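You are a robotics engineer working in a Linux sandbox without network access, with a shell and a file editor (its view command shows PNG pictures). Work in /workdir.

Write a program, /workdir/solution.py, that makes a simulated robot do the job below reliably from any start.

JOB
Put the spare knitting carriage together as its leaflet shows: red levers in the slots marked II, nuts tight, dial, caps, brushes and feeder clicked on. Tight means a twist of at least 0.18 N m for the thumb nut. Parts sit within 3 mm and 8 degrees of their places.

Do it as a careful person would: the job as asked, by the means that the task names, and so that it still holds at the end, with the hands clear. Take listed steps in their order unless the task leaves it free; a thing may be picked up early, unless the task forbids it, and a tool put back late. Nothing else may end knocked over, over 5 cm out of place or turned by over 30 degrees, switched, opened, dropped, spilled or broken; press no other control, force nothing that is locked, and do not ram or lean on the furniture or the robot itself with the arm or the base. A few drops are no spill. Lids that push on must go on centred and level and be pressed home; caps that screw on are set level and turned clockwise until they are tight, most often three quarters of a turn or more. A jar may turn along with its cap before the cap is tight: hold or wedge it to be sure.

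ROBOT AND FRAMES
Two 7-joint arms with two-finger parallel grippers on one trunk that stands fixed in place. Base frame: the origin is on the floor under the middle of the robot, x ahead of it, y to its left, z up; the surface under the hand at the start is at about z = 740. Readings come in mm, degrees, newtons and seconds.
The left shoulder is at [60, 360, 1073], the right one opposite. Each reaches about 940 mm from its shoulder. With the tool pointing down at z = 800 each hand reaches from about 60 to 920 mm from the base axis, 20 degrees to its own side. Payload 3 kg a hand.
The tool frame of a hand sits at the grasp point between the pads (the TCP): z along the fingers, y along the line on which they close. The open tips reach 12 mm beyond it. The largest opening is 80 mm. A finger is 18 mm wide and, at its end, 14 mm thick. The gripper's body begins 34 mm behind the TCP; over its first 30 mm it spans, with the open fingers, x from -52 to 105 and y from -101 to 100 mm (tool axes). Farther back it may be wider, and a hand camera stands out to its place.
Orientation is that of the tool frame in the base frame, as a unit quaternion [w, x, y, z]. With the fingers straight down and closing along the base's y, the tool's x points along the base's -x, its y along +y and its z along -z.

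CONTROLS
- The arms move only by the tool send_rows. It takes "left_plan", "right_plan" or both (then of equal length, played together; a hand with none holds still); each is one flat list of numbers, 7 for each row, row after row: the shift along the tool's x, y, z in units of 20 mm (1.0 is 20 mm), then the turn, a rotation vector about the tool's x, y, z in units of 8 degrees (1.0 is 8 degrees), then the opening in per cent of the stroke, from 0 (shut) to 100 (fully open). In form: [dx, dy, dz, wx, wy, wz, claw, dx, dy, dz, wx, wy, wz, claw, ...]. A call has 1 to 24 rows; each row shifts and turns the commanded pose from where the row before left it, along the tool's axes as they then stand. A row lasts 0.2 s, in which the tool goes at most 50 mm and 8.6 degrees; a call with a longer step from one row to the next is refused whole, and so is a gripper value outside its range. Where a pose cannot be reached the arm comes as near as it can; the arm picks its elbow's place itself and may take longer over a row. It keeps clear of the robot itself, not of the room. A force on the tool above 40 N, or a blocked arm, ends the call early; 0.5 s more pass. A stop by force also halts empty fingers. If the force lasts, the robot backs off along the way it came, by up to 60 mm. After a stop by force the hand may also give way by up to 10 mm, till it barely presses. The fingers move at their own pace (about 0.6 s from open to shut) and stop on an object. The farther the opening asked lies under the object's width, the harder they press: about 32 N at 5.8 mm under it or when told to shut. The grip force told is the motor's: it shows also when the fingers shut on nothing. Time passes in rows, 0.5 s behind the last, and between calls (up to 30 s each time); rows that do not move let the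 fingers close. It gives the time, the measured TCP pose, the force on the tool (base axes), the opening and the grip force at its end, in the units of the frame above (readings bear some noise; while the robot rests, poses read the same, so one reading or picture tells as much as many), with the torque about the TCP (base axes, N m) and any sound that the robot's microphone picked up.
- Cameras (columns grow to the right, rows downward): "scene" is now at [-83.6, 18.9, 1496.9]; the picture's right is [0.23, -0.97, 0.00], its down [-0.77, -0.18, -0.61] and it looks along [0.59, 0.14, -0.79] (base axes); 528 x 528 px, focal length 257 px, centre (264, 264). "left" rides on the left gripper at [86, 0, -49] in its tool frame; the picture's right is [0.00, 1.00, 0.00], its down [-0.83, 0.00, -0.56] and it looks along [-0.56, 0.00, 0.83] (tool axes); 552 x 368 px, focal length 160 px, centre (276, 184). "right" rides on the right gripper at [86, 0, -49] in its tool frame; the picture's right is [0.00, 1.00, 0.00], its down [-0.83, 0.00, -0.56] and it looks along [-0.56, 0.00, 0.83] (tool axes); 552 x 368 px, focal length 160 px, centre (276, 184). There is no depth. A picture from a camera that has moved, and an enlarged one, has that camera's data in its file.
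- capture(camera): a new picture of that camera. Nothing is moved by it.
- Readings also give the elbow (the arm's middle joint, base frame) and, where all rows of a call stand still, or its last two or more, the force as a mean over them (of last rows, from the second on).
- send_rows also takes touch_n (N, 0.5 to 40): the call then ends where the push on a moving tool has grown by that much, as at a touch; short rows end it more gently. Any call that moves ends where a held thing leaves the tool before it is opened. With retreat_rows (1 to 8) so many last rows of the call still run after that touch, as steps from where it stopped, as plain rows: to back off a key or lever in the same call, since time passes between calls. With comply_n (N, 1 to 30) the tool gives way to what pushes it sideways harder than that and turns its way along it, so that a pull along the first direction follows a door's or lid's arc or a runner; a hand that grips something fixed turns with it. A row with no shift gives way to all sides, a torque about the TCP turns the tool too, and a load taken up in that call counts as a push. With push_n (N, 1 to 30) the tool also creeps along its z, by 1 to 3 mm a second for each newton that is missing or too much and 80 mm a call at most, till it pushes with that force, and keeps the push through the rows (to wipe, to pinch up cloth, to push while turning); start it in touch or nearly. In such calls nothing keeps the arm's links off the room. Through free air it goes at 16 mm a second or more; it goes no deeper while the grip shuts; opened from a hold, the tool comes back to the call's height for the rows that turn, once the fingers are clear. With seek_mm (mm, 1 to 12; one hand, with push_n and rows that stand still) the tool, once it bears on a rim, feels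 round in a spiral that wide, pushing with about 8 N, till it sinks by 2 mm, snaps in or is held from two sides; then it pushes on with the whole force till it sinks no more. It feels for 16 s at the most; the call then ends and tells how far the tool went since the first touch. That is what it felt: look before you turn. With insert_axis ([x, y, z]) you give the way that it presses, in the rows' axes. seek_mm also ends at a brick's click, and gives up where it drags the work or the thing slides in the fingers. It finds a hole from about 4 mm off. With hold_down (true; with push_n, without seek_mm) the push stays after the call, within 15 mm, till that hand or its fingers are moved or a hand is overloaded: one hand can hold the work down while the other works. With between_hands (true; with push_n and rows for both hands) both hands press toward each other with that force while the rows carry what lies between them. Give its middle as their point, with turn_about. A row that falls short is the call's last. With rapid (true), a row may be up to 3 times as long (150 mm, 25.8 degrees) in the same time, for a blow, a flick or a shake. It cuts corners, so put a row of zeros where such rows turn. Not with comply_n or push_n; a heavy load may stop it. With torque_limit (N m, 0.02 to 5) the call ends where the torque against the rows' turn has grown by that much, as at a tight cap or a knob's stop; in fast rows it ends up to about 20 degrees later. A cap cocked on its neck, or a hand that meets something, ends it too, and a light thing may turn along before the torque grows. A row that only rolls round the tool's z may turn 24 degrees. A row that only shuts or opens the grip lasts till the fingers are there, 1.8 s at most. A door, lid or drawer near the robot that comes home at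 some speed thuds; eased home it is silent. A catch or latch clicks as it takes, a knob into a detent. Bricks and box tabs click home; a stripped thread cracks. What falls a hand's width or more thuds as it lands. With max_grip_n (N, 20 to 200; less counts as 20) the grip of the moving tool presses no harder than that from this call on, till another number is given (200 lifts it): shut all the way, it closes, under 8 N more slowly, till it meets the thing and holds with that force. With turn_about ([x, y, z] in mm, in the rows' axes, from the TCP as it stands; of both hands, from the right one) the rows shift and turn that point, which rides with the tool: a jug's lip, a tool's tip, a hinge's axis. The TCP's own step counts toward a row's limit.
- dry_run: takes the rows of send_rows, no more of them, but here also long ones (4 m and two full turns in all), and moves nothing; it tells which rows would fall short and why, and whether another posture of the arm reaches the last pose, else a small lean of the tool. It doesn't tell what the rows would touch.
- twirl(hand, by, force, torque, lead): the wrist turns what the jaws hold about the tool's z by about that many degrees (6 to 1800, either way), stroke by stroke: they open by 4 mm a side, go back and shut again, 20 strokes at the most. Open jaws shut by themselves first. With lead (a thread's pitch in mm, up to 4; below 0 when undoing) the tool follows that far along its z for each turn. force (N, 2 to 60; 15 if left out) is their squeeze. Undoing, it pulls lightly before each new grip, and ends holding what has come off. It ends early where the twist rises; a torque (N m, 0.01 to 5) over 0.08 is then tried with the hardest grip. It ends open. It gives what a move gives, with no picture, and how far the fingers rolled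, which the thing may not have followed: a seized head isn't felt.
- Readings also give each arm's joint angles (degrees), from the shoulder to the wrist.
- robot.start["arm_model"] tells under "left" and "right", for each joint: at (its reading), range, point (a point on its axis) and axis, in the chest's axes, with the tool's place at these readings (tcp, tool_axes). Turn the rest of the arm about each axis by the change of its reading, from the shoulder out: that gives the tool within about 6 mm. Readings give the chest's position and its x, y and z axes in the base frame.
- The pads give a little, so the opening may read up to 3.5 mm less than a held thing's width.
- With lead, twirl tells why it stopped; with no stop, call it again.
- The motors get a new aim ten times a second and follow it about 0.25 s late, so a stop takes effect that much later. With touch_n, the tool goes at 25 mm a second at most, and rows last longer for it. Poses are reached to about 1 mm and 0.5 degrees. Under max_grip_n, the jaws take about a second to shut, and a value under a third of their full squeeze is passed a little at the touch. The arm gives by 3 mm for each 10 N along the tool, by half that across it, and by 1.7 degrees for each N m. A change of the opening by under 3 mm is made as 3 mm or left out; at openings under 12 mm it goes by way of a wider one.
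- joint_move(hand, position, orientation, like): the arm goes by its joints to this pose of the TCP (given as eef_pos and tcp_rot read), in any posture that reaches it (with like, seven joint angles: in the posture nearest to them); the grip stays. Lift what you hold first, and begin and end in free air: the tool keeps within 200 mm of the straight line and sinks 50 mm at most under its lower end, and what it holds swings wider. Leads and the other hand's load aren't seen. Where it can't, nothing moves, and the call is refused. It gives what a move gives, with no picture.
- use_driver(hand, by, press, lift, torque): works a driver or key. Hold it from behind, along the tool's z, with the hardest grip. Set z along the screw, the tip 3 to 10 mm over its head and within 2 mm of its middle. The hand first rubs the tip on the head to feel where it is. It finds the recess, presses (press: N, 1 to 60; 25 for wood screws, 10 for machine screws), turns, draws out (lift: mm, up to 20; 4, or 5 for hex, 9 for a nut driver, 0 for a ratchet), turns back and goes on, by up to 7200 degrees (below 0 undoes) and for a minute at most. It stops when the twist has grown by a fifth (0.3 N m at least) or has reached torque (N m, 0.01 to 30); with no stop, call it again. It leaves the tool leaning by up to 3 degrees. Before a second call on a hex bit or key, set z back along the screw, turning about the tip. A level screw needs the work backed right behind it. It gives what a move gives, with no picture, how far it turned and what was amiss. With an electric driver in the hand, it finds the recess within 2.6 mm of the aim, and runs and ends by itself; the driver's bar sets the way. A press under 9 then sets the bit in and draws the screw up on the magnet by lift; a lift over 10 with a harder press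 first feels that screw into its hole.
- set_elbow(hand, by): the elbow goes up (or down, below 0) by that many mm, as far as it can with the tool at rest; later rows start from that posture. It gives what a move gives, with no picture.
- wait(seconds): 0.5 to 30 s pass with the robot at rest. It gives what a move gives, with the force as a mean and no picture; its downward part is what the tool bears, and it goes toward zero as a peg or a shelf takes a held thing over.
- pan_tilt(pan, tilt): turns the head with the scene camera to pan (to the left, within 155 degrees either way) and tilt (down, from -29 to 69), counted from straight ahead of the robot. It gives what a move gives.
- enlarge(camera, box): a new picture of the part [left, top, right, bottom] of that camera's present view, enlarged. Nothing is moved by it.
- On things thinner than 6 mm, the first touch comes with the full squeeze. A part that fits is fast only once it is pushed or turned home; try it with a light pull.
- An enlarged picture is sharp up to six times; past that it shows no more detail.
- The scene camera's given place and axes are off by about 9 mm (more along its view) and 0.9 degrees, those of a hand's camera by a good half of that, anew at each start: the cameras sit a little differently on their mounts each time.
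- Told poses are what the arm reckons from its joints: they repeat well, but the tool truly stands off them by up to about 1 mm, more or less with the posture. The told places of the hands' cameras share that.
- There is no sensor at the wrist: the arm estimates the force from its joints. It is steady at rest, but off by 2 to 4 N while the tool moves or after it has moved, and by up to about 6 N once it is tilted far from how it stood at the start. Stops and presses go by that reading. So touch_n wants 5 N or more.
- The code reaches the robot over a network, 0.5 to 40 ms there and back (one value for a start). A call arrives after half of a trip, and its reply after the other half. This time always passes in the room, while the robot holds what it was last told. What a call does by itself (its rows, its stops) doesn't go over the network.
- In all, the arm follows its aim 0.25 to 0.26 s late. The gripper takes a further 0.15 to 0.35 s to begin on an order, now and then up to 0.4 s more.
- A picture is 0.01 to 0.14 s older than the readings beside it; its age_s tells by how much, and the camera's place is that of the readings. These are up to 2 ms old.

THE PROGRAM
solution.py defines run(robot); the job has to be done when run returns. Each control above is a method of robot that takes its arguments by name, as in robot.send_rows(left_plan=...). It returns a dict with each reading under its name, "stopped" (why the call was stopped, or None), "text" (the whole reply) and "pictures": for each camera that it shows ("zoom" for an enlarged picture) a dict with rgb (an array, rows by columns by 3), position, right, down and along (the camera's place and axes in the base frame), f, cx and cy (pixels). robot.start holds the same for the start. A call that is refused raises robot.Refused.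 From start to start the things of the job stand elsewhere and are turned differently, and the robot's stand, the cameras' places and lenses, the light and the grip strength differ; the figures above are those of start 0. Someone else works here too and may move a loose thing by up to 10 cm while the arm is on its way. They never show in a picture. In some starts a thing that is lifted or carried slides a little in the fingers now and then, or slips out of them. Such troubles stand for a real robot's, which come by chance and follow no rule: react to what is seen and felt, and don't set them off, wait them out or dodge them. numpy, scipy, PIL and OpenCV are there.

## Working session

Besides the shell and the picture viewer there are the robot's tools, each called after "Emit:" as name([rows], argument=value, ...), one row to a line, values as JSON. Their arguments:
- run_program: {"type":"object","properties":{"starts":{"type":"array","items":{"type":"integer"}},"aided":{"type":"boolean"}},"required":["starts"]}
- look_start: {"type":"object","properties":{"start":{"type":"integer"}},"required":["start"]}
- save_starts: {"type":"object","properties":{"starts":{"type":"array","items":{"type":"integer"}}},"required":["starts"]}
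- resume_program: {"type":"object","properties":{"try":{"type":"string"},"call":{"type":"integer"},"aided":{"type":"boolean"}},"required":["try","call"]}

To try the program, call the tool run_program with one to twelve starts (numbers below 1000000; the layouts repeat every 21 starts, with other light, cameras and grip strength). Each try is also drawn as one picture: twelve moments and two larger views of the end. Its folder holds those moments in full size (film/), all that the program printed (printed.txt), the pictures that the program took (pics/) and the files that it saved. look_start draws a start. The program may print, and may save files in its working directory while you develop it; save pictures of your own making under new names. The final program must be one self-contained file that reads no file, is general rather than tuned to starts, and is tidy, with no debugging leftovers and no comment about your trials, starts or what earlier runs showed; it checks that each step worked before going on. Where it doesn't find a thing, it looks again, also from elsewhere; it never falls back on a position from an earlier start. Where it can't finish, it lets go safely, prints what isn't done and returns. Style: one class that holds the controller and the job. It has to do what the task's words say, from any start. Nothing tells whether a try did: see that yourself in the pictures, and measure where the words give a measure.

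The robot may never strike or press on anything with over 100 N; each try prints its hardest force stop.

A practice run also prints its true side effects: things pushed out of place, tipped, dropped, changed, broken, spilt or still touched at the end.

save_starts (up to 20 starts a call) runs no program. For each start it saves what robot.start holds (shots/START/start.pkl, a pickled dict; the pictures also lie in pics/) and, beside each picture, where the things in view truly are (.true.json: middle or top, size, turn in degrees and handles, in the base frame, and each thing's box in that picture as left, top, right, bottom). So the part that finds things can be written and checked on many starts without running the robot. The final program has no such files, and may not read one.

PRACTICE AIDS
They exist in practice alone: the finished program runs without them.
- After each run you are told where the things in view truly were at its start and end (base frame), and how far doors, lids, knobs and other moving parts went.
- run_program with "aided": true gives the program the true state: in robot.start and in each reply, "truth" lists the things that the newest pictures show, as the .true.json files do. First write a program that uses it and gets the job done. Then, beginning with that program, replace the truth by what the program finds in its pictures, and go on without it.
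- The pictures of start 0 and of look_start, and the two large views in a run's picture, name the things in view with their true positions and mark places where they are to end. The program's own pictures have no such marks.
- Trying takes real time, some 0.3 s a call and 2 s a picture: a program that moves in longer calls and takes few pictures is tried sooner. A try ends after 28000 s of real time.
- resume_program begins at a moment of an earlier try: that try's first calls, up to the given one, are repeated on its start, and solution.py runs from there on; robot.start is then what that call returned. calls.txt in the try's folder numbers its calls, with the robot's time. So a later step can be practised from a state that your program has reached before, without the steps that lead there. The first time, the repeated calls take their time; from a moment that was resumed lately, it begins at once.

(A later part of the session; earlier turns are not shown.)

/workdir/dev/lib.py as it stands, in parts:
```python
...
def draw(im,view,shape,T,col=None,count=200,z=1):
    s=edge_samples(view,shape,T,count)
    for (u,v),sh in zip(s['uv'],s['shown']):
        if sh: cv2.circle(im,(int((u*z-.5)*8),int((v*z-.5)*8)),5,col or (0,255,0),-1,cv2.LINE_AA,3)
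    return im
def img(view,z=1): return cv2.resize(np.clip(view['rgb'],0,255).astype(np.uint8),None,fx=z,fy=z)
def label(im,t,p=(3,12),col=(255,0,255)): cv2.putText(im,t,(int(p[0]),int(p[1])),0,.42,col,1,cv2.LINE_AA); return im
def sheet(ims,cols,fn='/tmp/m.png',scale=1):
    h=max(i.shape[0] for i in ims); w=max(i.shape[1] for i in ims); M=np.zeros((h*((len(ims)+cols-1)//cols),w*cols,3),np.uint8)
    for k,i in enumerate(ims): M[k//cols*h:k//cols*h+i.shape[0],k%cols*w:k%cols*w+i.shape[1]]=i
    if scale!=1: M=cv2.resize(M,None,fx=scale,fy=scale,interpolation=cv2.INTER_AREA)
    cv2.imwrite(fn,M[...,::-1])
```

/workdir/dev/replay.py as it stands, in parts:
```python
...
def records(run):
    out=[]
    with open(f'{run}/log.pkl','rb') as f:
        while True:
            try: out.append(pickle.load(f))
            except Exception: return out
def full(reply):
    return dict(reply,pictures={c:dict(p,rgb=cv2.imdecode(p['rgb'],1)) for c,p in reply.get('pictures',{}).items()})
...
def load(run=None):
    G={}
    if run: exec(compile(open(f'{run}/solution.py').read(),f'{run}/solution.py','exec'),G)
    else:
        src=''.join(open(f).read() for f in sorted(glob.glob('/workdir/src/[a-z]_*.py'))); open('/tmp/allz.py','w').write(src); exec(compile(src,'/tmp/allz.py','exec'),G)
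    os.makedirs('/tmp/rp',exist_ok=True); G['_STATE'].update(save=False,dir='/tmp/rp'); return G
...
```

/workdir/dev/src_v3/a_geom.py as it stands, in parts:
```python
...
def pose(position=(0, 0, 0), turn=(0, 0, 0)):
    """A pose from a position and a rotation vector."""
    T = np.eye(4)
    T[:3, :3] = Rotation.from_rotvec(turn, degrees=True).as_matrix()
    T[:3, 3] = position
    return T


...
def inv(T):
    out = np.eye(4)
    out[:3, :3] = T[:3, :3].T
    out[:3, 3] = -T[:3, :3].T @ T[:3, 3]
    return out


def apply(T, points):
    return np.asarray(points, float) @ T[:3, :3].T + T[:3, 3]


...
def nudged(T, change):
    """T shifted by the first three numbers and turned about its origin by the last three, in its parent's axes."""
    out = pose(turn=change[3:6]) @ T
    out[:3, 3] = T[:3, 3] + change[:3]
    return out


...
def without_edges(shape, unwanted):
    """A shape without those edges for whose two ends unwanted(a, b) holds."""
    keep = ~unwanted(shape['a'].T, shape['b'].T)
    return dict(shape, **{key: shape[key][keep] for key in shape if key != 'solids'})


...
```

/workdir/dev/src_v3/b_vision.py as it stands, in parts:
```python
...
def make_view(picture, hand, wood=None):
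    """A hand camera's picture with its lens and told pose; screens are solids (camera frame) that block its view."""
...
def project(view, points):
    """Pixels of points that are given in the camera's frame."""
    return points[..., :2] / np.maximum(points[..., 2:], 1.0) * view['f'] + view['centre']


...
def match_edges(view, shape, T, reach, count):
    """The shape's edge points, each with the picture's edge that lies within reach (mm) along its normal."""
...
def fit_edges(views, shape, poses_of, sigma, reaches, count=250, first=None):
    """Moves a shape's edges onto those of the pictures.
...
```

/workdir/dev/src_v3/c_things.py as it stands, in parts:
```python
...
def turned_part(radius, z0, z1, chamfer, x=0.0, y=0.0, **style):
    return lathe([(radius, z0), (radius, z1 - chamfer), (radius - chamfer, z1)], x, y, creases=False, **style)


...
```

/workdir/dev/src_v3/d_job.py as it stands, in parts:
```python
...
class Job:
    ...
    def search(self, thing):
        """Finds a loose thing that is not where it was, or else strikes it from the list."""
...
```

View /tmp/m.png

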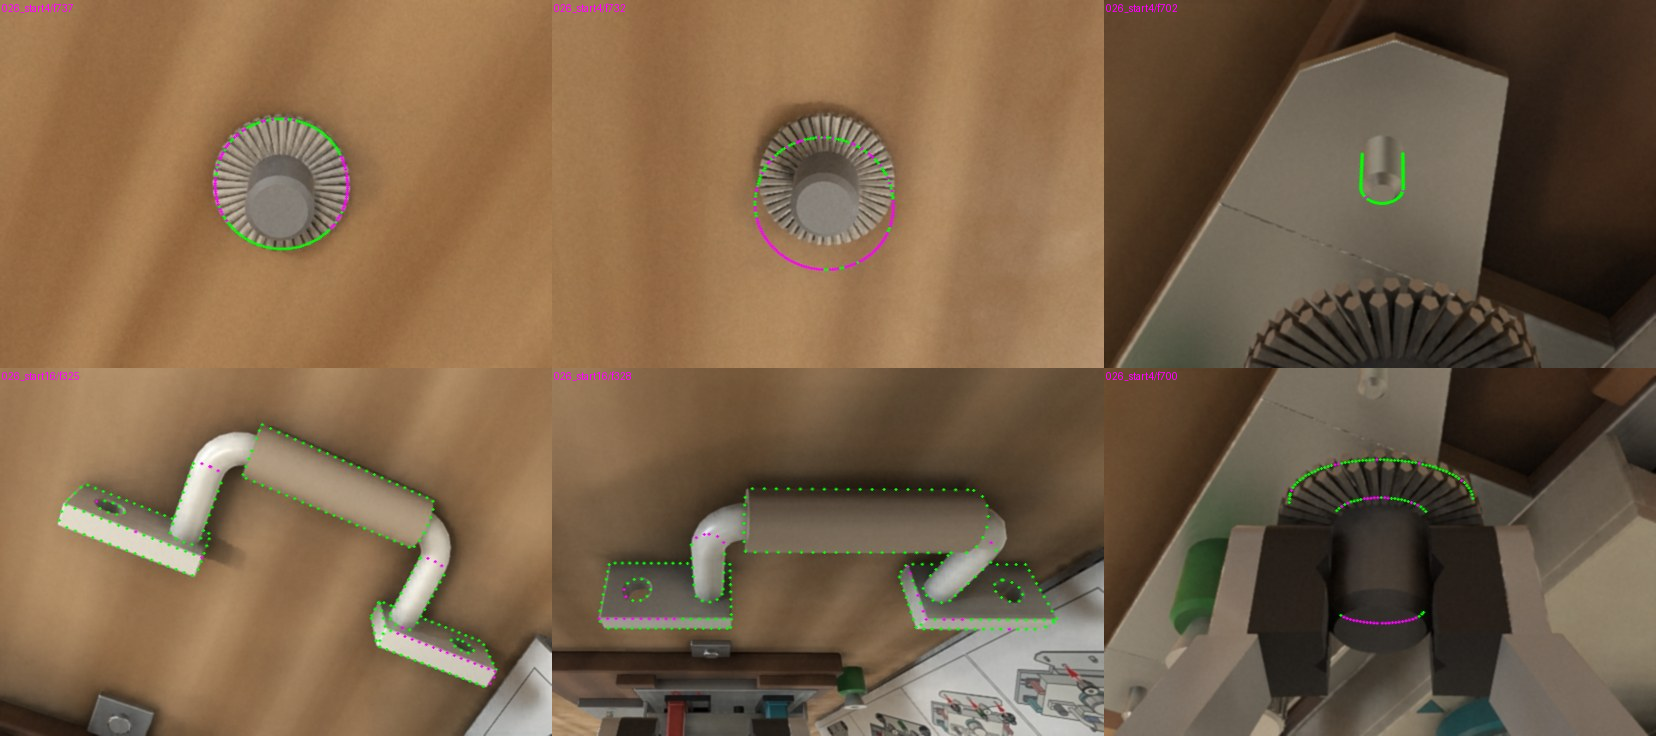

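```bash
cd /workdir/dev && cat > t_pin.py <<'EOF'
from replay import *
from lib import *
import re, collections
S=collections.defaultdict(list); ims=[]
for run in sorted(glob.glob('../runs/026*')):
    R=records(run); kind_=None
    for l in open(run+'/notes.txt'):
        m=re.search(r'^ *(\d+) .* MOVE (\d+) (.*?) fit (\w+).* to \[(.*?)\]',l)
        if m: st=pickle.load(open(f'{run}/state{int(m[1]):03d}.pkl','rb')); kind_,hand=m[3],m[4]; goal=pose(np.array(m[5].split(),float)); step=st['steps'][int(m[2])]
        m=re.search(r'^ *(\d+) +\d+s pin ',l)
        if m:
            view=make_view(full(R[int(m[1])][2])['pictures']['zoom'],hand); C=inv(view['told']@st['mount'][hand])
            r,top,ch,foot={'cap':(4,9,1,None),'nut':(3,6.5,1,None),'feeder':(2.9,10.5,.8,0),'brush':(2.9,8,.8,0)}[kind_]
            if foot is None: continue
            def fit(shape):
                x,sh=fit_edges([view],shape,lambda x:[C@nudged(goal,x)],(1.5,1.5,.01,.01,.01,.01),(2,1.4,.9,.6,.5),100); return x[:2],sh[0]
            a,sa=fit(without_edges(turned_part(r,0,top,ch),lambda a,b:a[2]+b[2]<1)); b,sb=fit(without_edges(turned_part(r,0,6,ch),lambda a,b:(a[2]>4)&(b[2]>4)))
            eye=inv(C)[:3,3]-goal[:3,3]-(0,0,top); d=-eye[:2]/eye[2]
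            S[kind_].append((round(float((a-b)@d/(d@d)),1),round(sa,1),round(sb,1)))
            im=img(view); draw(im,view,turned_part(r,0,top,ch),C@pose((*a,0))@goal,count=60); u,v=project(view,apply(C@goal,(0,0,4))).astype(int)
            ims.append(label(im[max(v-60,0):v+60,max(u-50,0):u+50].copy(),kind_))
for k,v in S.items(): print(k,[tuple(map(float,x)) for x in v])
sheet(ims,11,scale=1.5)
EOF
python3 t_pin.py; for k in cap nut feeder; do echo $k; cat ../runs/026*/notes.txt | awk -v k=" $k fit" '/MOVE/{p=index($0,k)} p&&/ pin /{printf "%s %s %s | ", $4,$5,$8}'; echo; done
```

```text
feeder [(-1.6, 0.8, 0.6), (-0.6, 0.5, 0.6), (-0.8, 0.8, 0.7), (-0.9, 0.6, 0.5), (-0.2, 0.6, 0.8), (-0.6, 0.8, 0.9), (-0.1, 0.7, 0.6), (-0.2, 0.8, 0.7)]
brush [(0.2, 1.0, 1.0), (3.0, 0.8, 0.6), (1.4, 0.9, 0.9), (0.7, 0.9, 1.0), (0.6, 1.0, 0.9), (-2.0, 0.8, 1.0), (0.5, 1.0, 0.9), (0.5, 0.9, 0.8), (0.7, 1.0, 0.9), (0.8, 0.7, 0.6), (0.7, 0.9, 0.9), (0.6, 0.9, 0.9), (0.5, 1.0, 1.0), (1.0, 0.8, 0.9), (0.9, 0.9, 0.9), (0.4, 1.0, 1.0), (0.4, 1.0, 1.0), (-3.4, 0.7, 1.0), (0.7, 0.8, 0.9), (2.0, 0.8, 0.8), (1.1, 0.8, 0.8)]
cap
[-0.21 0.30 0.98 | [-0.44 -0.02 0.98 | [0.26 -0.01 1.00 | [-0.13 -0.11 0.97 | [-0.05 0.36 0.94 | [-0.10 -0.66 0.96 | [-0.40 0.64 0.91 | [-0.39 0.54 0.94 | [0.40 0.17 0.98 | [0.11 -0.73 0.97 | [-0.16 0.46 1.00 | [-0.16 -0.66 0.91 | [-0.03 -0.18 0.96 | [0.22 -0.18 0.88 | [0.15 0.40 0.93 | [0.27 0.40 0.79 | 
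nut
[-0.78 -0.99 0.98 | [-0.86 0.02 0.97 | [0.10 -0.40 0.99 | [0.73 -0.36 0.93 | [-0.47 0.07 0.89 | [-0.44 0.20 0.98 | [0.11 -0.62 0.92 | [0.88 -0.09 0.83 | [0.08 0.28 0.91 | [0.61 0.25 1.00 | [0.01 -0.11 0.94 | [-0.03 0.05 0.93 | [-0.15 -0.40 0.98 | [-0.05 -0.40 0.97 | [-0.27 -0.49 0.99 | [1.15 -0.23 0.95 | 
feeder
[-0.09 1.34 0.92 | [0.21 -0.63 0.79 | [-0.05 -0.01 0.89 | [0.19 -1.64 0.64 | [-0.17 -1.44 0.83 | [-0.69 1.01 0.80 | [-0.01 -1.08 0.75 | [0.09 -2.34 0.79 | 
```

View /tmp/m.png

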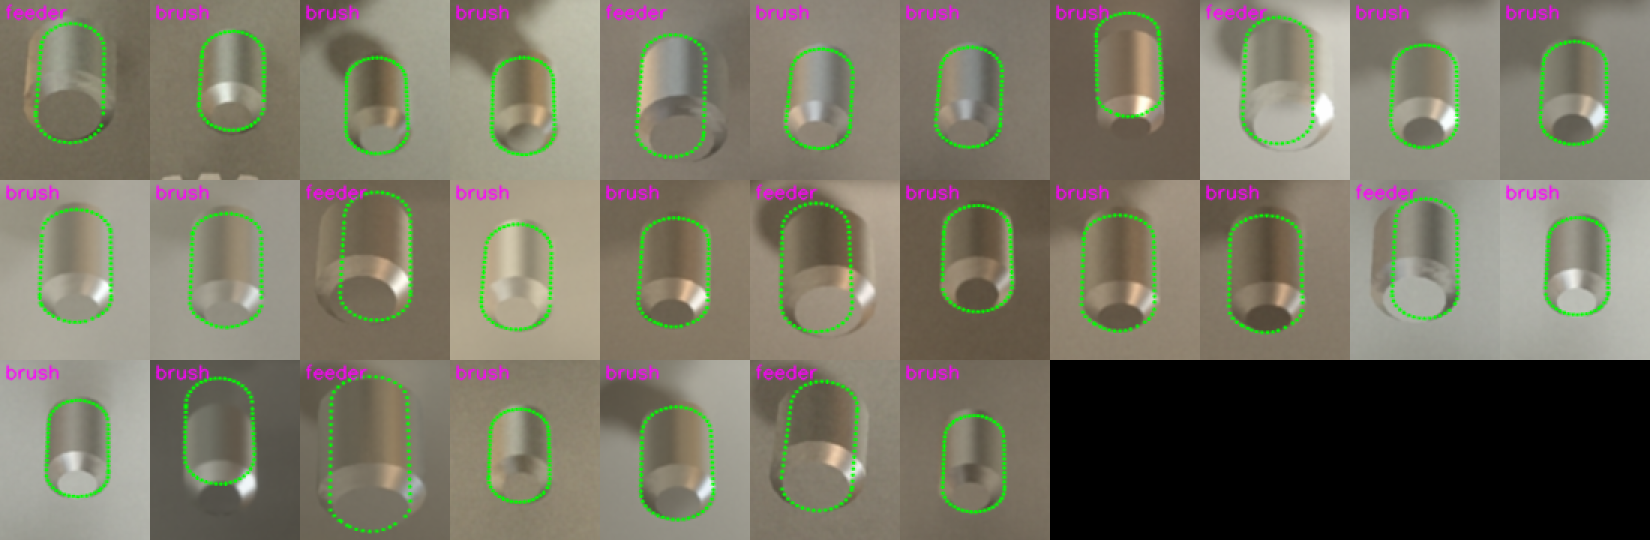

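```bash
cd /workdir/dev && cat > t_pin2.py <<'EOF'
from replay import *
from lib import *
import re, collections
D=collections.defaultdict(list)
for run in sorted(glob.glob('../runs/026*')):
    R=records(run); kind_=None
    for l in open(run+'/notes.txt'):
        m=re.search(r'^ *(\d+) .* MOVE (\d+) (.*?) fit (\w+).* to \[(.*?)\]',l)
        if m: st=pickle.load(open(f'{run}/state{int(m[1]):03d}.pkl','rb')); kind_,hand=m[3],m[4]; goal=pose(np.array(m[5].split(),float))
        m=re.search(r'^ *(\d+) +\d+s pin ',l)
        if m:
            view=make_view(full(R[int(m[1])][2])['pictures']['zoom'],hand); D[kind_].append((view,inv(view['told']@st['mount'][hand]),goal))
def q(kind_,shape):
    out=[]
    for view,C,goal in D[kind_]:
        x,sh=fit_edges([view],shape,lambda x:[C@nudged(goal,x)],(1.5,1.5,.01,.01,.01,.01),(2,1.4,.9,.6,.5),100)
        m=match_edges(view,shape,C@nudged(goal,x),.5,100); e=np.linalg.norm(m['uv']-m['found'],axis=1)/m['scale']
        out.append(np.mean(np.exp(-(e/.15)**2)*np.clip(m['strength']/.03,0,1)))
    return np.mean(out)
for kind_,rs,tops in (('feeder',(3.8,4,4.2),(8,8.5,9,9.5,10,10.5)),('brush',(2.8,3,3.2),(8,8.5,9,9.5,10))):
    res=sorted(((q(kind_,turned_part(r,0,t,c)),r,t,c) for r in rs for t in tops for c in (0.9,1.2,1.5)),reverse=True)
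    print(kind_,[tuple(round(float(v),2) for v in r) for r in res[:6]])
pickle.dump(dict(D),open('/tmp/pins.pkl','wb'))
EOF
python3 t_pin2.py; grep -n "def joint" -A25 fitdev.py | head -50
```

```text
feeder [(0.77, 4.0, 9.0, 1.2), (0.71, 4.0, 8.5, 0.9), (0.7, 4.0, 9.5, 1.5), (0.69, 4.0, 9.0, 1.5), (0.64, 4.0, 9.0, 0.9), (0.61, 4.0, 8.5, 1.2)]
brush [(0.76, 3.0, 9.0, 1.2), (0.71, 3.0, 8.5, 0.9), (0.7, 3.0, 9.5, 1.5), (0.67, 3.0, 9.0, 1.5), (0.65, 3.0, 9.0, 0.9), (0.56, 3.0, 8.5, 1.2)]
21:def joint(views,model,x0,sig,reaches=(12,8,5,3,3,2,2),screens=None,spacing=5):
22-    """model(x) -> shape, [T_cam_obj per view]"""
23-    x=np.array(x0,float); x0=x.copy(); sig=np.array(sig,float)
24-    for reach in reaches:
25-        shape,Ts=model(x); obs=[]
26-        for k,(v,T) in enumerate(zip(views,Ts)):
27-            s=edge_samples(v,shape,T,spacing,screens(v) if screens else ())
28-            if len(s['uv'])==0: obs.append(None); continue
29-            off,st=find_edges(v,s,reach); w=np.clip(st/.04,0,1)*(st>.008)
30-            obs.append((s,s['uv']+off[:,None]*s['normal'],w))
31-        def res(x):
32-            shape,Ts=model(x); out=[]
33-            for v,T,o in zip(views,Ts,obs):
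34-                if o is None: continue
35-                s,tg,w=o; e=s['edges']; P=shape['a'][e]+s['fraction'][:,None]*(shape['b'][e]-shape['a'][e])
36-                out.append(((project(v,apply(T,P))-tg)*s['normal']).sum(1))
37-            return np.concatenate(out)
38-        w=np.concatenate([o[2] for o in obs if o is not None])
39-        r=res(x); J=np.stack([(res(x+1e-3*np.eye(len(x))[i])-r)/1e-3 for i in range(len(x))],1)
40-        d=np.zeros(len(x))
41-        for it in range(8):
42-            e=r+J@d; W=w/(1+(e/max(.4,reach/5))**2)/4
43-            d=-np.linalg.solve(J.T@(W[:,None]*J)+np.diag(sig**-2.),J.T@(W*r)+(x-x0)/sig**2)
44-        x+=d; e=r+J@d
45-    print('median |e|',np.median(abs(e[w>.3])).round(3),'inl',np.mean((abs(e)<1)&(w>.3)).round(2))
46-    return x,np.sqrt(np.diag(np.linalg.inv(J.T@(W[:,None]*J)+np.diag(sig**-2.))))
```

```bash
cd /workdir && ls && ls dev runs && wc -l src/*
```

```text
dev
pics
runs
shots
solution.py
src
start0
sv
dev:
base.py
build.py
cal0.py
cal1.py
cal2.py
cal3.py
cal4.py
cal5.py
cal6.py
calls.py
col1.py
dump_hold.py
e1.py
e2.py
e3.py
e4.py
e5.py
e6.py
ed.py
far.py
fitdev.py
geo.py
lays.pkl
lays.py
lib.py
mont.py
mosaic.py
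old_geom.py
path.py
plan1.py
plan2.py
plan3.py
replay.py
settle.py
settle2.py
src_v1
src_v2
src_v3
stats.py
sv1.py
sv2.py
t_cal.py
t_cal2.py
t_fail.py
t_handle.py
t_hold.py
t_lay.py
t_pass.py
t_pin.py
t_pin2.py
t_why.py
t_wrist.py
x_nut.py
x_side.py
x_wrist.py

runs:
002_start1
003_start0
004_start0
005_start0
006_start0
007_start0
008_start0
008_start1
008_start16
009_start10
009_start2
009_start3
009_start4
009_start5
009_start6
009_start7
009_start8
009_start9
010_start11
010_start12
010_start13
010_start14
010_start15
010_start17
010_start18
010_start19
011_start0
012_start0
013_start0
014_start0
015_start0
016_start0
017_start0
018_start0
019_start0
020_start0
021_start0
021_start1
021_start10
021_start16
021_start2
022_start2
023_start0
023_start1
023_start10
023_start16
023_start2
023_start3
024_start16
024_start19
024_start4
024_start6
025_start0
026_start0
026_start1
026_start10
026_start14
026_start15
026_start16
026_start19
026_start4
   214 src/a_geom.py
   234 src/b_vision.py
   415 src/c_things.py
   511 src/d_job.py
   560 src/e_job.py
   113 src/z_dev.py
  2047 total
```

```bash
cd /workdir && cat src/a_geom.py src/b_vision.py
```

```text
import collections
import contextlib
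import functools
import itertools

import cv2
import numpy as np
from scipy.spatial import ConvexHull
from scipy.spatial.transform import Rotation


# ---------------------------------------------------------------- poses (4 x 4 matrices, mm and degrees)

def pose(position=(0, 0, 0), turn=(0, 0, 0)):
    """A pose from a position and a rotation vector."""
    T = np.eye(4)
    T[:3, :3] = Rotation.from_rotvec(turn, degrees=True).as_matrix()
    T[:3, 3] = position
    return T


def flat(x, y, z=0.0, yaw=0.0):
    return pose((x, y, z), (0, 0, yaw))


def inv(T):
    out = np.eye(4)
    out[:3, :3] = T[:3, :3].T
    out[:3, 3] = -T[:3, :3].T @ T[:3, 3]
    return out


def apply(T, points):
    return np.asarray(points, float) @ T[:3, :3].T + T[:3, 3]


def turn_of(T):
    return Rotation.from_matrix(T[:3, :3]).as_rotvec(degrees=True)


def yaw_of(T):
    return float(np.degrees(np.arctan2(-T[0, 1], T[1, 1])))


def tilt_of(T):
    return float(np.degrees(np.arccos(np.clip(T[2, 2], -1, 1))))


def wrap(angle):
    return (angle + 180.0) % 360.0 - 180.0


def unit(v):
    v = np.asarray(v, float)
    return v / np.maximum(np.linalg.norm(v, axis=-1, keepdims=True), 1e-9)


def lifted(T, dz):
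    return pose((0, 0, dz)) @ T


def nudged(T, change):
    """T shifted by the first three numbers and turned about its origin by the last three, in its parent's axes."""
    out = pose(turn=change[3:6]) @ T
    out[:3, 3] = T[:3, 3] + change[:3]
    return out


def turned_about(point, turn):
    return pose(point, turn) @ pose(-np.asarray(point, float))


def between(A, B, share):
    step = inv(A) @ B
    return A @ pose(share * step[:3, 3], share * turn_of(step))


def distance(A, B):
    return float(np.linalg.norm(A[:3, 3] - B[:3, 3]))


def angle_between(A, B):
    return float(np.degrees(np.arccos(np.clip(((A[:3, :3] * B[:3, :3]).sum() - 1) / 2, -1, 1))))


# ---------------------------------------------------------------- shapes

def rect(x0, x1, y0, y1):
    return np.array([[x0, y0], [x1, y0], [x1, y1], [x0, y1]], float)


def circle(radius, x=0.0, y=0.0, sides=36):
    a = np.arange(sides) * 2 * np.pi / sides
    return np.stack([x + radius * np.cos(a), y + radius * np.sin(a)], 1)


def grown(outline, by):
    """A counter-clockwise outline with all its sides moved outward."""
    along = unit(np.roll(outline, -1, 0) - outline)
    out = np.stack([along[:, 1], -along[:, 0]], 1)
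    before = np.roll(out, 1, 0)
    return outline + by * (out + before) / (1 + (out * before).sum(1, keepdims=True))


def ring(outline, z):
    return np.column_stack([outline, np.full(len(outline), float(z))])


def loft(rings, creases=True, solid=True, polarity=0):
    """A surface through a stack of rings: its edges, and its faces if it is a convex solid.

    Edges show where they form the contour; sharp ones also as creases. A polarity of 1 says that the
    surface is darker than what lies beside it.
    """
    rings = np.asarray(rings, float)
    nxt = np.roll(rings, -1, 1)
    side = unit(np.cross(nxt[1:] - rings[:-1], rings[1:] - nxt[:-1]))
    axis = unit(np.cross(rings[0, 1] - rings[0, 0], rings[0, 2] - rings[0, 1]))
    cap = np.broadcast_to(axis, side[:1].shape)
    top = cap if solid else -cap
    a = np.concatenate([rings, rings[:-1]]).reshape(-1, 3)
    b = np.concatenate([nxt, rings[1:]]).reshape(-1, 3)
    n1 = np.concatenate([-cap, side, np.roll(side, 1, 1)]).reshape(-1, 3)
    n2 = np.concatenate([side, top, side]).reshape(-1, 3)
    solids = []
    if solid:
        normals = np.concatenate([side.reshape(-1, 3), [-axis, axis]])
        points = np.concatenate([rings[:-1].reshape(-1, 3), [rings[0, 0], rings[-1, 0]]])
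        solids = [dict(normals=normals, offsets=(normals * points).sum(1), corners=rings.reshape(-1, 3))]
    return dict(a=a, b=b, n1=n1, n2=n2, sharp=creases & ((n1 * n2).sum(1) < 0.85),
                polarity=np.full(len(a), polarity), solids=solids)


def prism(outline, z0, z1, **style):
    return loft([ring(outline, z0), ring(outline, z1)], **style)


def block(outline, z0, z1, bevel, **style):
    """A prism with rounded-off edges."""
    edge = unit(np.roll(outline, -1, 0) - outline)
    cut, inner = (np.stack([corners - by * np.roll(edge, 1, 0), corners + by * edge], 1).reshape(-1, 2)
                  for corners, by in ((outline, bevel), (grown(outline, -0.8 * bevel), bevel / 2)))
    return loft([ring(inner, z0), ring(cut, z0 + bevel), ring(cut, z1 - bevel), ring(inner, z1)],
                **{'creases': False, **style})


def lathe(profile, x=0.0, y=0.0, sides=36, **style):
    return loft([ring(circle(r, x, y, sides), z) for r, z in profile], **style)


def rim(inner, width, z0, z1, lead=0.01, depth=0.01, **style):
    """The wall round a pocket, with a lead-in at its inner edge."""
    outer = grown(inner, width)
    return loft([ring(outer, z0), ring(outer, z1), ring(grown(inner, lead), z1), ring(inner, z1 - depth),
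                 ring(inner, z0)], solid=False, **style)


def mark(outline, z):
    """A line on a level face, such as the mouth of a hole."""
    a = ring(outline, z)
    up = np.tile([0.0, 0.0, 1.0], (len(a), 1))
    return dict(a=a, b=np.roll(a, -1, 0), n1=up, n2=up, sharp=np.ones(len(a), bool),
                polarity=np.zeros(len(a), int), solids=[])


def join(*shapes):
    out = {key: np.concatenate([s[key] for s in shapes]) for key in shapes[0] if key != 'solids'}
    out['solids'] = [solid for s in shapes for solid in s['solids']]
    return out


def without_edges(shape, unwanted):
    """A shape without those edges for whose two ends unwanted(a, b) holds."""
    keep = ~unwanted(shape['a'].T, shape['b'].T)
    return dict(shape, **{key: shape[key][keep] for key in shape if key != 'solids'})


def moved(shape, T):
    R = T[:3, :3]
    solids = [dict(normals=s['normals'] @ R.T, offsets=s['offsets'] + s['normals'] @ R.T @ T[:3, 3],
                   corners=apply(T, s['corners'])) for s in shape['solids']]
    return dict(shape, a=apply(T, shape['a']), b=apply(T, shape['b']), n1=shape['n1'] @ R.T,
                n2=shape['n2'] @ R.T, solids=solids)


def hidden(points, eye, solids, margin):
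    """Which points have one of the solids, grown by the margin, between them and the eye."""
    out = np.zeros(len(points), bool)
    for solid in solids:
        start = points @ solid['normals'].T - solid['offsets'] - margin
        end = solid['normals'] @ eye - solid['offsets'] - margin
        with np.errstate(divide='ignore', invalid='ignore'):
            cross = start / (start - end)
        enter = np.where(start > 0, np.where(end < 0, cross, 2.0), 0.0).max(1)
        leave = np.where((start <= 0) & (end > 0), cross, 1.0).min(1)
        out |= enter < leave
    return out


def visible_edges(shape, eye, count):
    """Up to count points on the edges that the eye sees, as edge numbers and fractions, and which are contour."""
    a, b = shape['a'], shape['b']
    front1 = ((eye - a) * shape['n1']).sum(1) > 0
    front2 = ((eye - a) * shape['n2']).sum(1) > 0
    contour = front1 != front2
    edges = np.flatnonzero(contour | (shape['sharp'] & front1))
    seen_length = np.linalg.norm(np.cross(b[edges] - a[edges], unit(eye - a[edges])), axis=1)
    ends = np.cumsum(seen_length)
    at = (np.arange(count) + 0.5) * ends[-1] / count
    k = np.searchsorted(ends, at)
    edges, fraction = edges[k], 1 - (ends[k] - at) / seen_length[k]
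    points = a[edges] + fraction[:, None] * (b[edges] - a[edges])
    keep = ~hidden(points + 0.3 * unit(eye - points), eye, shape['solids'], -0.03)
    return edges[keep], fraction[keep], contour[edges[keep]]


# ---------------------------------------------------------------- pictures

# Brightness and two colour differences, in which shadows change little.
TONE = np.array([[0.333, 0.333, 0.333], [1.2, -1.2, 0.0], [0.6, 0.6, -1.2]], np.float32)
DIRECTIONS = 12
# Colours against the wood's: red over green, green over blue, and a quarter of the brightness (all logarithmic).
COLOURS = [('wood', (-0.02, -0.03, 0.03)), ('wood', (0.04, 0.03, -0.2)), ('pale', (-0.22, -0.28, 0.1)),
           ('pale', (-0.22, -0.28, -0.04)), ('pale or black', (-0.2, -0.28, -0.18)), ('black', (-0.1, -0.18, -0.33)),
           ('red', (0.68, -0.13, -0.15)), ('orange', (0.36, 0.42, -0.08)), ('yellow', (-0.03, 0.68, -0.03)),
           ('teal', (-0.88, -0.39, -0.1)), ('blue', (-0.54, -0.78, -0.08)), ('green', (-0.7, 0.2, -0.12))]


def make_view(picture, hand, wood=None):
    """A hand camera's picture with its lens and told pose; screens are solids (camera frame) that block its view."""
    told = pose(picture['position'])
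    told[:3, :3] = Rotation.from_matrix(np.column_stack([picture[k] for k in ('right', 'down', 'along')])).as_matrix()
    return dict(rgb=cv2.GaussianBlur(np.asarray(picture['rgb'], np.float32), (0, 0), 0.8), f=picture['f'],
                centre=np.array([picture['cx'], picture['cy']], float), told=told, turn=np.eye(4), hand=hand,
                wood=wood, screens=[])


def project(view, points):
    """Pixels of points that are given in the camera's frame."""
    return points[..., :2] / np.maximum(points[..., 2:], 1.0) * view['f'] + view['centre']


def pixels_at(image, uv):
    uv = (uv - 0.5).astype(np.float32)
    return cv2.remap(image, uv[..., 0], uv[..., 1], cv2.INTER_LINEAR, borderMode=cv2.BORDER_REPLICATE)


def in_picture(view, uv, border=3):
    height, width = view['rgb'].shape[:2]
    return (uv > border).all(-1) & (uv < [width - border, height - border]).all(-1)


def edge_samples(view, shape, T, count):
    """About count points on the edges that a shape at T (camera frame) shows, with their image normals."""
    eye = inv(T)[:3, 3]
    edges, fraction, contour = visible_edges(shape, eye, count)
    along = shape['b'][edges] - shape['a'][edges]
    points = shape['a'][edges] + fraction[:, None] * along
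    seen = apply(T, points)
    uv = project(view, seen)
    tangent = unit(project(view, apply(T, points + 0.05 * unit(along))) - uv)
    normal = np.stack([tangent[:, 1], -tangent[:, 0]], 1)
    outward = project(view, apply(T, points + 0.05 * (shape['n1'][edges] + shape['n2'][edges]))) - uv
    normal *= np.where((outward * normal).sum(1) < 0, -1, 1)[:, None]
    samples = dict(points=points, uv=uv, normal=normal, contour=contour, polarity=shape['polarity'][edges] * contour,
                   shown=(seen[:, 2] > 15) & in_picture(view, uv), scale=view['f'] / np.maximum(seen[:, 2], 15))
    free = ~hidden(seen, np.zeros(3), view['screens'], 0.6)
    return {key: value[free] for key, value in samples.items()}


def match_edges(view, shape, T, reach, count):
    """The shape's edge points, each with the picture's edge that lies within reach (mm) along its normal."""
    samples = edge_samples(view, shape, T, count)
    match = {key: value[samples['shown']] for key, value in samples.items()}
    if len(match['uv']) == 0:
        return dict(match, found=match['uv'], strength=match['scale'])
    uv, normal = match['uv'], match['normal']
    reach = max(2.0, reach * np.median(match['scale']))
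    step = 0.5 if reach <= 6 else 1.0
    offsets = step * np.arange(-np.ceil(reach / step) - 2, np.ceil(reach / step) + 3)
    line = uv[:, None] + offsets[None, :, None] * normal[:, None]
    tangent = np.stack([-normal[:, 1], normal[:, 0]], 1)[:, None]
    profile = sum(pixels_at(view['rgb'], line + k * tangent) for k in (-2, -1, 0, 1, 2)) / 5
    profile = (profile / (profile.mean(1, keepdims=True) + 40)) @ TONE.T
    slope = (profile[:, 2:] - profile[:, :-2]) / (2 * step)
    strength = np.linalg.norm(slope, axis=2)
    strength[match['polarity'][:, None] * slope[..., 0] < 0] = 0
    middle, offsets = strength[:, 1:-1], offsets[2:-2]
    peak = (middle >= strength[:, :-2]) & (middle > strength[:, 2:])
    k = (peak * np.sqrt(middle) * np.exp(-0.75 * (offsets / reach) ** 2)).argmax(1)
    rows = np.arange(len(uv))
    before, best, after = strength[rows, k], strength[rows, k + 1], strength[rows, k + 2]
    shift = np.clip(0.5 * (before - after) / np.minimum(before - 2 * best + after, -1e-9), -1, 1)
    return dict(match, found=uv + (offsets[k] + step * shift)[:, None] * normal, strength=best * peak[rows, k])


def fit_edges(views, shape, poses_of, sigma, reaches, count=250, first=None):
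    """Moves a shape's edges onto those of the pictures.

    poses_of(x) gives the shape's pose in each camera's frame, and x is expected within sigma of zero. The first
    edges may be sought from other poses. Returns x and, for each picture, the share of the edge points that it
    confirms.
    """
    sigma = np.append(sigma, 0.08)      # the last unknown is how much all contours seem grown
    x = np.zeros(len(sigma))

    def misses(x):
        return np.concatenate([((m['found'] - project(v, apply(T, m['points']))) * m['normal']).sum(1) / m['scale']
                               - x[-1] * m['contour'] for v, T, m in zip(views, poses_of(x[:-1]), matches)])

    for reach in reaches:
        matches = [match_edges(v, shape, T, reach, count) for v, T in zip(views, first or poses_of(x[:-1]))]
        strength = np.concatenate([m['strength'] for m in matches])
        noise = np.hypot(0.12, 0.4 / np.concatenate([m['scale'] for m in matches]))
        crowd = np.concatenate([np.full(len(m['scale']), max(len(m['scale']), 100)) for m in matches])
        trust = np.clip(strength / 0.04, 0, 1) * (strength > 0.008) * 30 / crowd / noise ** 2
        miss = misses(x)
        slope = np.stack([(miss - misses(x + 0.01 * e)) / 0.01 for e in np.eye(len(x))], 1)
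        step = np.zeros(len(x))
        for widen in (100 if first else 3, 2, 1.5, 1, 1, 1, 1):
            weight = trust / (1 + ((miss - slope @ step) / (widen * np.maximum(noise, reach / 5))) ** 2)
            step = np.linalg.solve(slope.T @ (weight[:, None] * slope) + np.diag(sigma ** -2),
                                   slope.T @ (weight * miss) - x / sigma ** 2)
        x, first = x + step, None
    confirmed = (abs(miss - slope @ step) < 2.2 * noise) & (strength > 0.012)
    ends = np.cumsum([len(m['scale']) for m in matches])[:-1]
    return x[:-1], [part.sum() / max(len(part), 30) for part in np.split(confirmed, ends)]


def edge_maps(view, spread):
    """For each direction, how clearly the picture has such an edge within spread pixels."""
    key = ('edges', spread)
    if key not in view:
        tone = np.log(view['rgb'] + 40) @ TONE.T
        gx, gy = (cv2.Sobel(tone, cv2.CV_32F, *order, scale=0.125) for order in ((1, 0), (0, 1)))
        straight, oblique = (gx * gx - gy * gy).sum(2), 2 * (gx * gy).sum(2)
        strength = np.clip(np.hypot(straight, oblique) ** 0.5 / 0.03 - 0.25, 0, 1)
        angle = 0.5 * np.arctan2(oblique, straight)
        disc = cv2.getStructuringElement(cv2.MORPH_ELLIPSE, (2 * spread + 1, 2 * spread + 1))
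        maps = [strength * np.cos(angle - k * np.pi / DIRECTIONS) ** 20 for k in range(DIRECTIONS)]
        view[key] = np.stack([cv2.blur(cv2.dilate(m.astype(np.float32), disc), (spread + 1 | 1,) * 2) for m in maps])
    return view[key]


def colour_mask(view, colour):
    """Which pixels have this colour, judged against the table's wood as that camera sees it."""
    if 'colours' not in view:
        log = np.log(view['rgb'] + 8) - view['wood']
        tint = np.stack([log[..., 0] - log[..., 1], log[..., 1] - log[..., 2], 0.25 * log.mean(2)], -1)
        view['colours'] = np.argmin([((tint - np.float32(c)) ** 2).sum(2) for _, c in COLOURS], 0)
    if colour not in view:
        view[colour] = np.float32([colour in name for name, _ in COLOURS])[view['colours']]
    return view[colour]


def wood_of(pictures):
    """The table's colour (logarithmic) in pictures that show mostly table."""
    log = np.log(np.concatenate([np.reshape(p, (-1, 3))[::7] for p in pictures]) + 8.0)
    return np.median(log[(log[:, 0] - log[:, 2] > 0.42) & (log[:, 0] - log[:, 1] < 0.6)], 0).astype(np.float32)


def score_shifts(view, camera, shape, T, shifts, step, mask):
    """How well the picture shows a shape at T, moved by each of the shifts (step mm apart).

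    Edges count, and so does a contour with the mask's colour inside and not outside.
    """
    local = inv(camera) @ T
    samples = edge_samples(view, shape, local, 80)
    scale = view['f'] / np.linalg.norm(local[:3, 3])
    maps = edge_maps(view, int(np.clip(round(0.5 * step * scale - 0.7), 0, 12)))
    normal, contour = samples['normal'], samples['contour']
    direction = np.round(np.arctan2(normal[:, 1], normal[:, 0]) * DIRECTIONS / np.pi).astype(int) % DIRECTIONS
    seen, moves = apply(local, samples['points']), shifts @ camera[:3, :3]
    across = normal * (0.5 * step * scale + 1.5)

    def look_up(image, uv, *layer):
        inside = in_picture(view, uv)
        u, v = np.moveaxis((uv * inside[..., None]).astype(int), -1, 0)
        return np.where(inside, image[(*layer, v, u)], 0.25).mean(1)

    def tint(moves, chosen, side):
        return look_up(mask, project(view, seen[chosen] + moves[:, None]) + side * across[chosen])

    contour, scores = np.flatnonzero(contour), np.zeros(len(shifts))
    if len(contour) < 8:
        return scores
    if mask is None:
        return look_up(maps, project(view, seen + moves[:, None]), direction)
    likely = tint(moves, contour[::max(1, len(contour) // 10)], -1) > (0.26 if len(shifts) > 30 else -1)
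    scores[likely] = (0.6 * look_up(maps, project(view, seen + moves[likely, None]), direction)
                      + 0.4 * (tint(moves[likely], contour, -1) - tint(moves[likely], contour, 1)))
    return scores


def lattice(xs, ys, zs):
    return np.stack(np.meshgrid(xs, ys, zs), -1).reshape(-1, 3).astype(float)


def grid_within(radius, step):
    """Level shifts on a grid, up to a radius."""
    line = step * np.arange(-(radius // step), radius // step + 1)
    shifts = lattice(line, line, [0])
    return shifts[np.linalg.norm(shifts, axis=1) <= radius]


def search_shape(view, camera, shape, colour, places, step, attitudes, most=1):
    """The likeliest poses of a shape, as (score, pose), among the places (step mm apart) and attitudes."""
    mask = colour_mask(view, colour) if colour else None
    size = np.ptp(shape['a'], axis=0).max()
    seen = apply(inv(camera), places + (0, 0, apply(attitudes[0], shape['a'])[:, 2].mean()))
    uv = project(view, seen)
    keep = in_picture(view, uv) & (seen[:, 2] > 15)
    if colour and keep.any():
        window = int(size * view['f'] / np.median(seen[keep, 2])) | 1
        keep[keep] = cv2.blur(mask, (window, window))[tuple(uv[keep].astype(int).T[::-1])] > 0.05
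    places = places[keep]
    scores, chosen = np.zeros(len(places)), np.zeros(len(places), int)
    cells = np.floor(places[:, :2] / (0.3 * (camera[2, 3] - places[:, 2:]))) @ (1, 1000)
    for cell in np.unique(cells):
        group = np.flatnonzero(cells == cell)
        middle = places[group].mean(0)
        table = np.array([score_shifts(view, camera, shape, pose(middle) @ attitude, places[group] - middle, step, mask)
                          for attitude in attitudes])
        scores[group], chosen[group] = table.max(0), table.argmax(0)
    best = []
    while len(best) < most and len(scores) and scores.max() > 0.2:
        k = scores.argmax()
        best.append((scores[k], pose(places[k]) @ attitudes[chosen[k]]))
        scores[np.linalg.norm(places - places[k], axis=1) < 0.4 * size] = 0
    return best


def seen_from_above(views, area, height):
    """Pictures taken from one place, joined into that of a camera looking straight down with a pixel to the mm."""
    told = views[0]['told']
    above = np.array([[0, 1, 0], [1, 0, 0], [0, 0, -1.0]])
    turn = np.eye(4)
    turn[:3, :3] = told[:3, :3].T @ above
    (x0, x1), (y0, y1) = area
    f, centre = told[2, 3] - height, (told[1, 3] - y0, told[0, 3] - x0)
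    u, v = np.meshgrid(np.arange(y1 - y0) + 0.5 - centre[0], np.arange(x1 - x0) + 0.5 - centre[1])
    rays = apply(turn, np.stack([u, v, np.full(u.shape, f)], -1))
    rgb = np.zeros(u.shape + (3,), np.float32) + np.exp(views[0]['wood']) - 8
    for view in sorted(views, key=lambda view: view['f']):
        uv = project(view, rays)
        inside = in_picture(view, uv, 1)
        rgb[inside] = pixels_at(view['rgb'], uv)[inside]
    return dict(views[0], rgb=rgb, f=f, centre=np.array(centre), turn=turn, screens=[])
```

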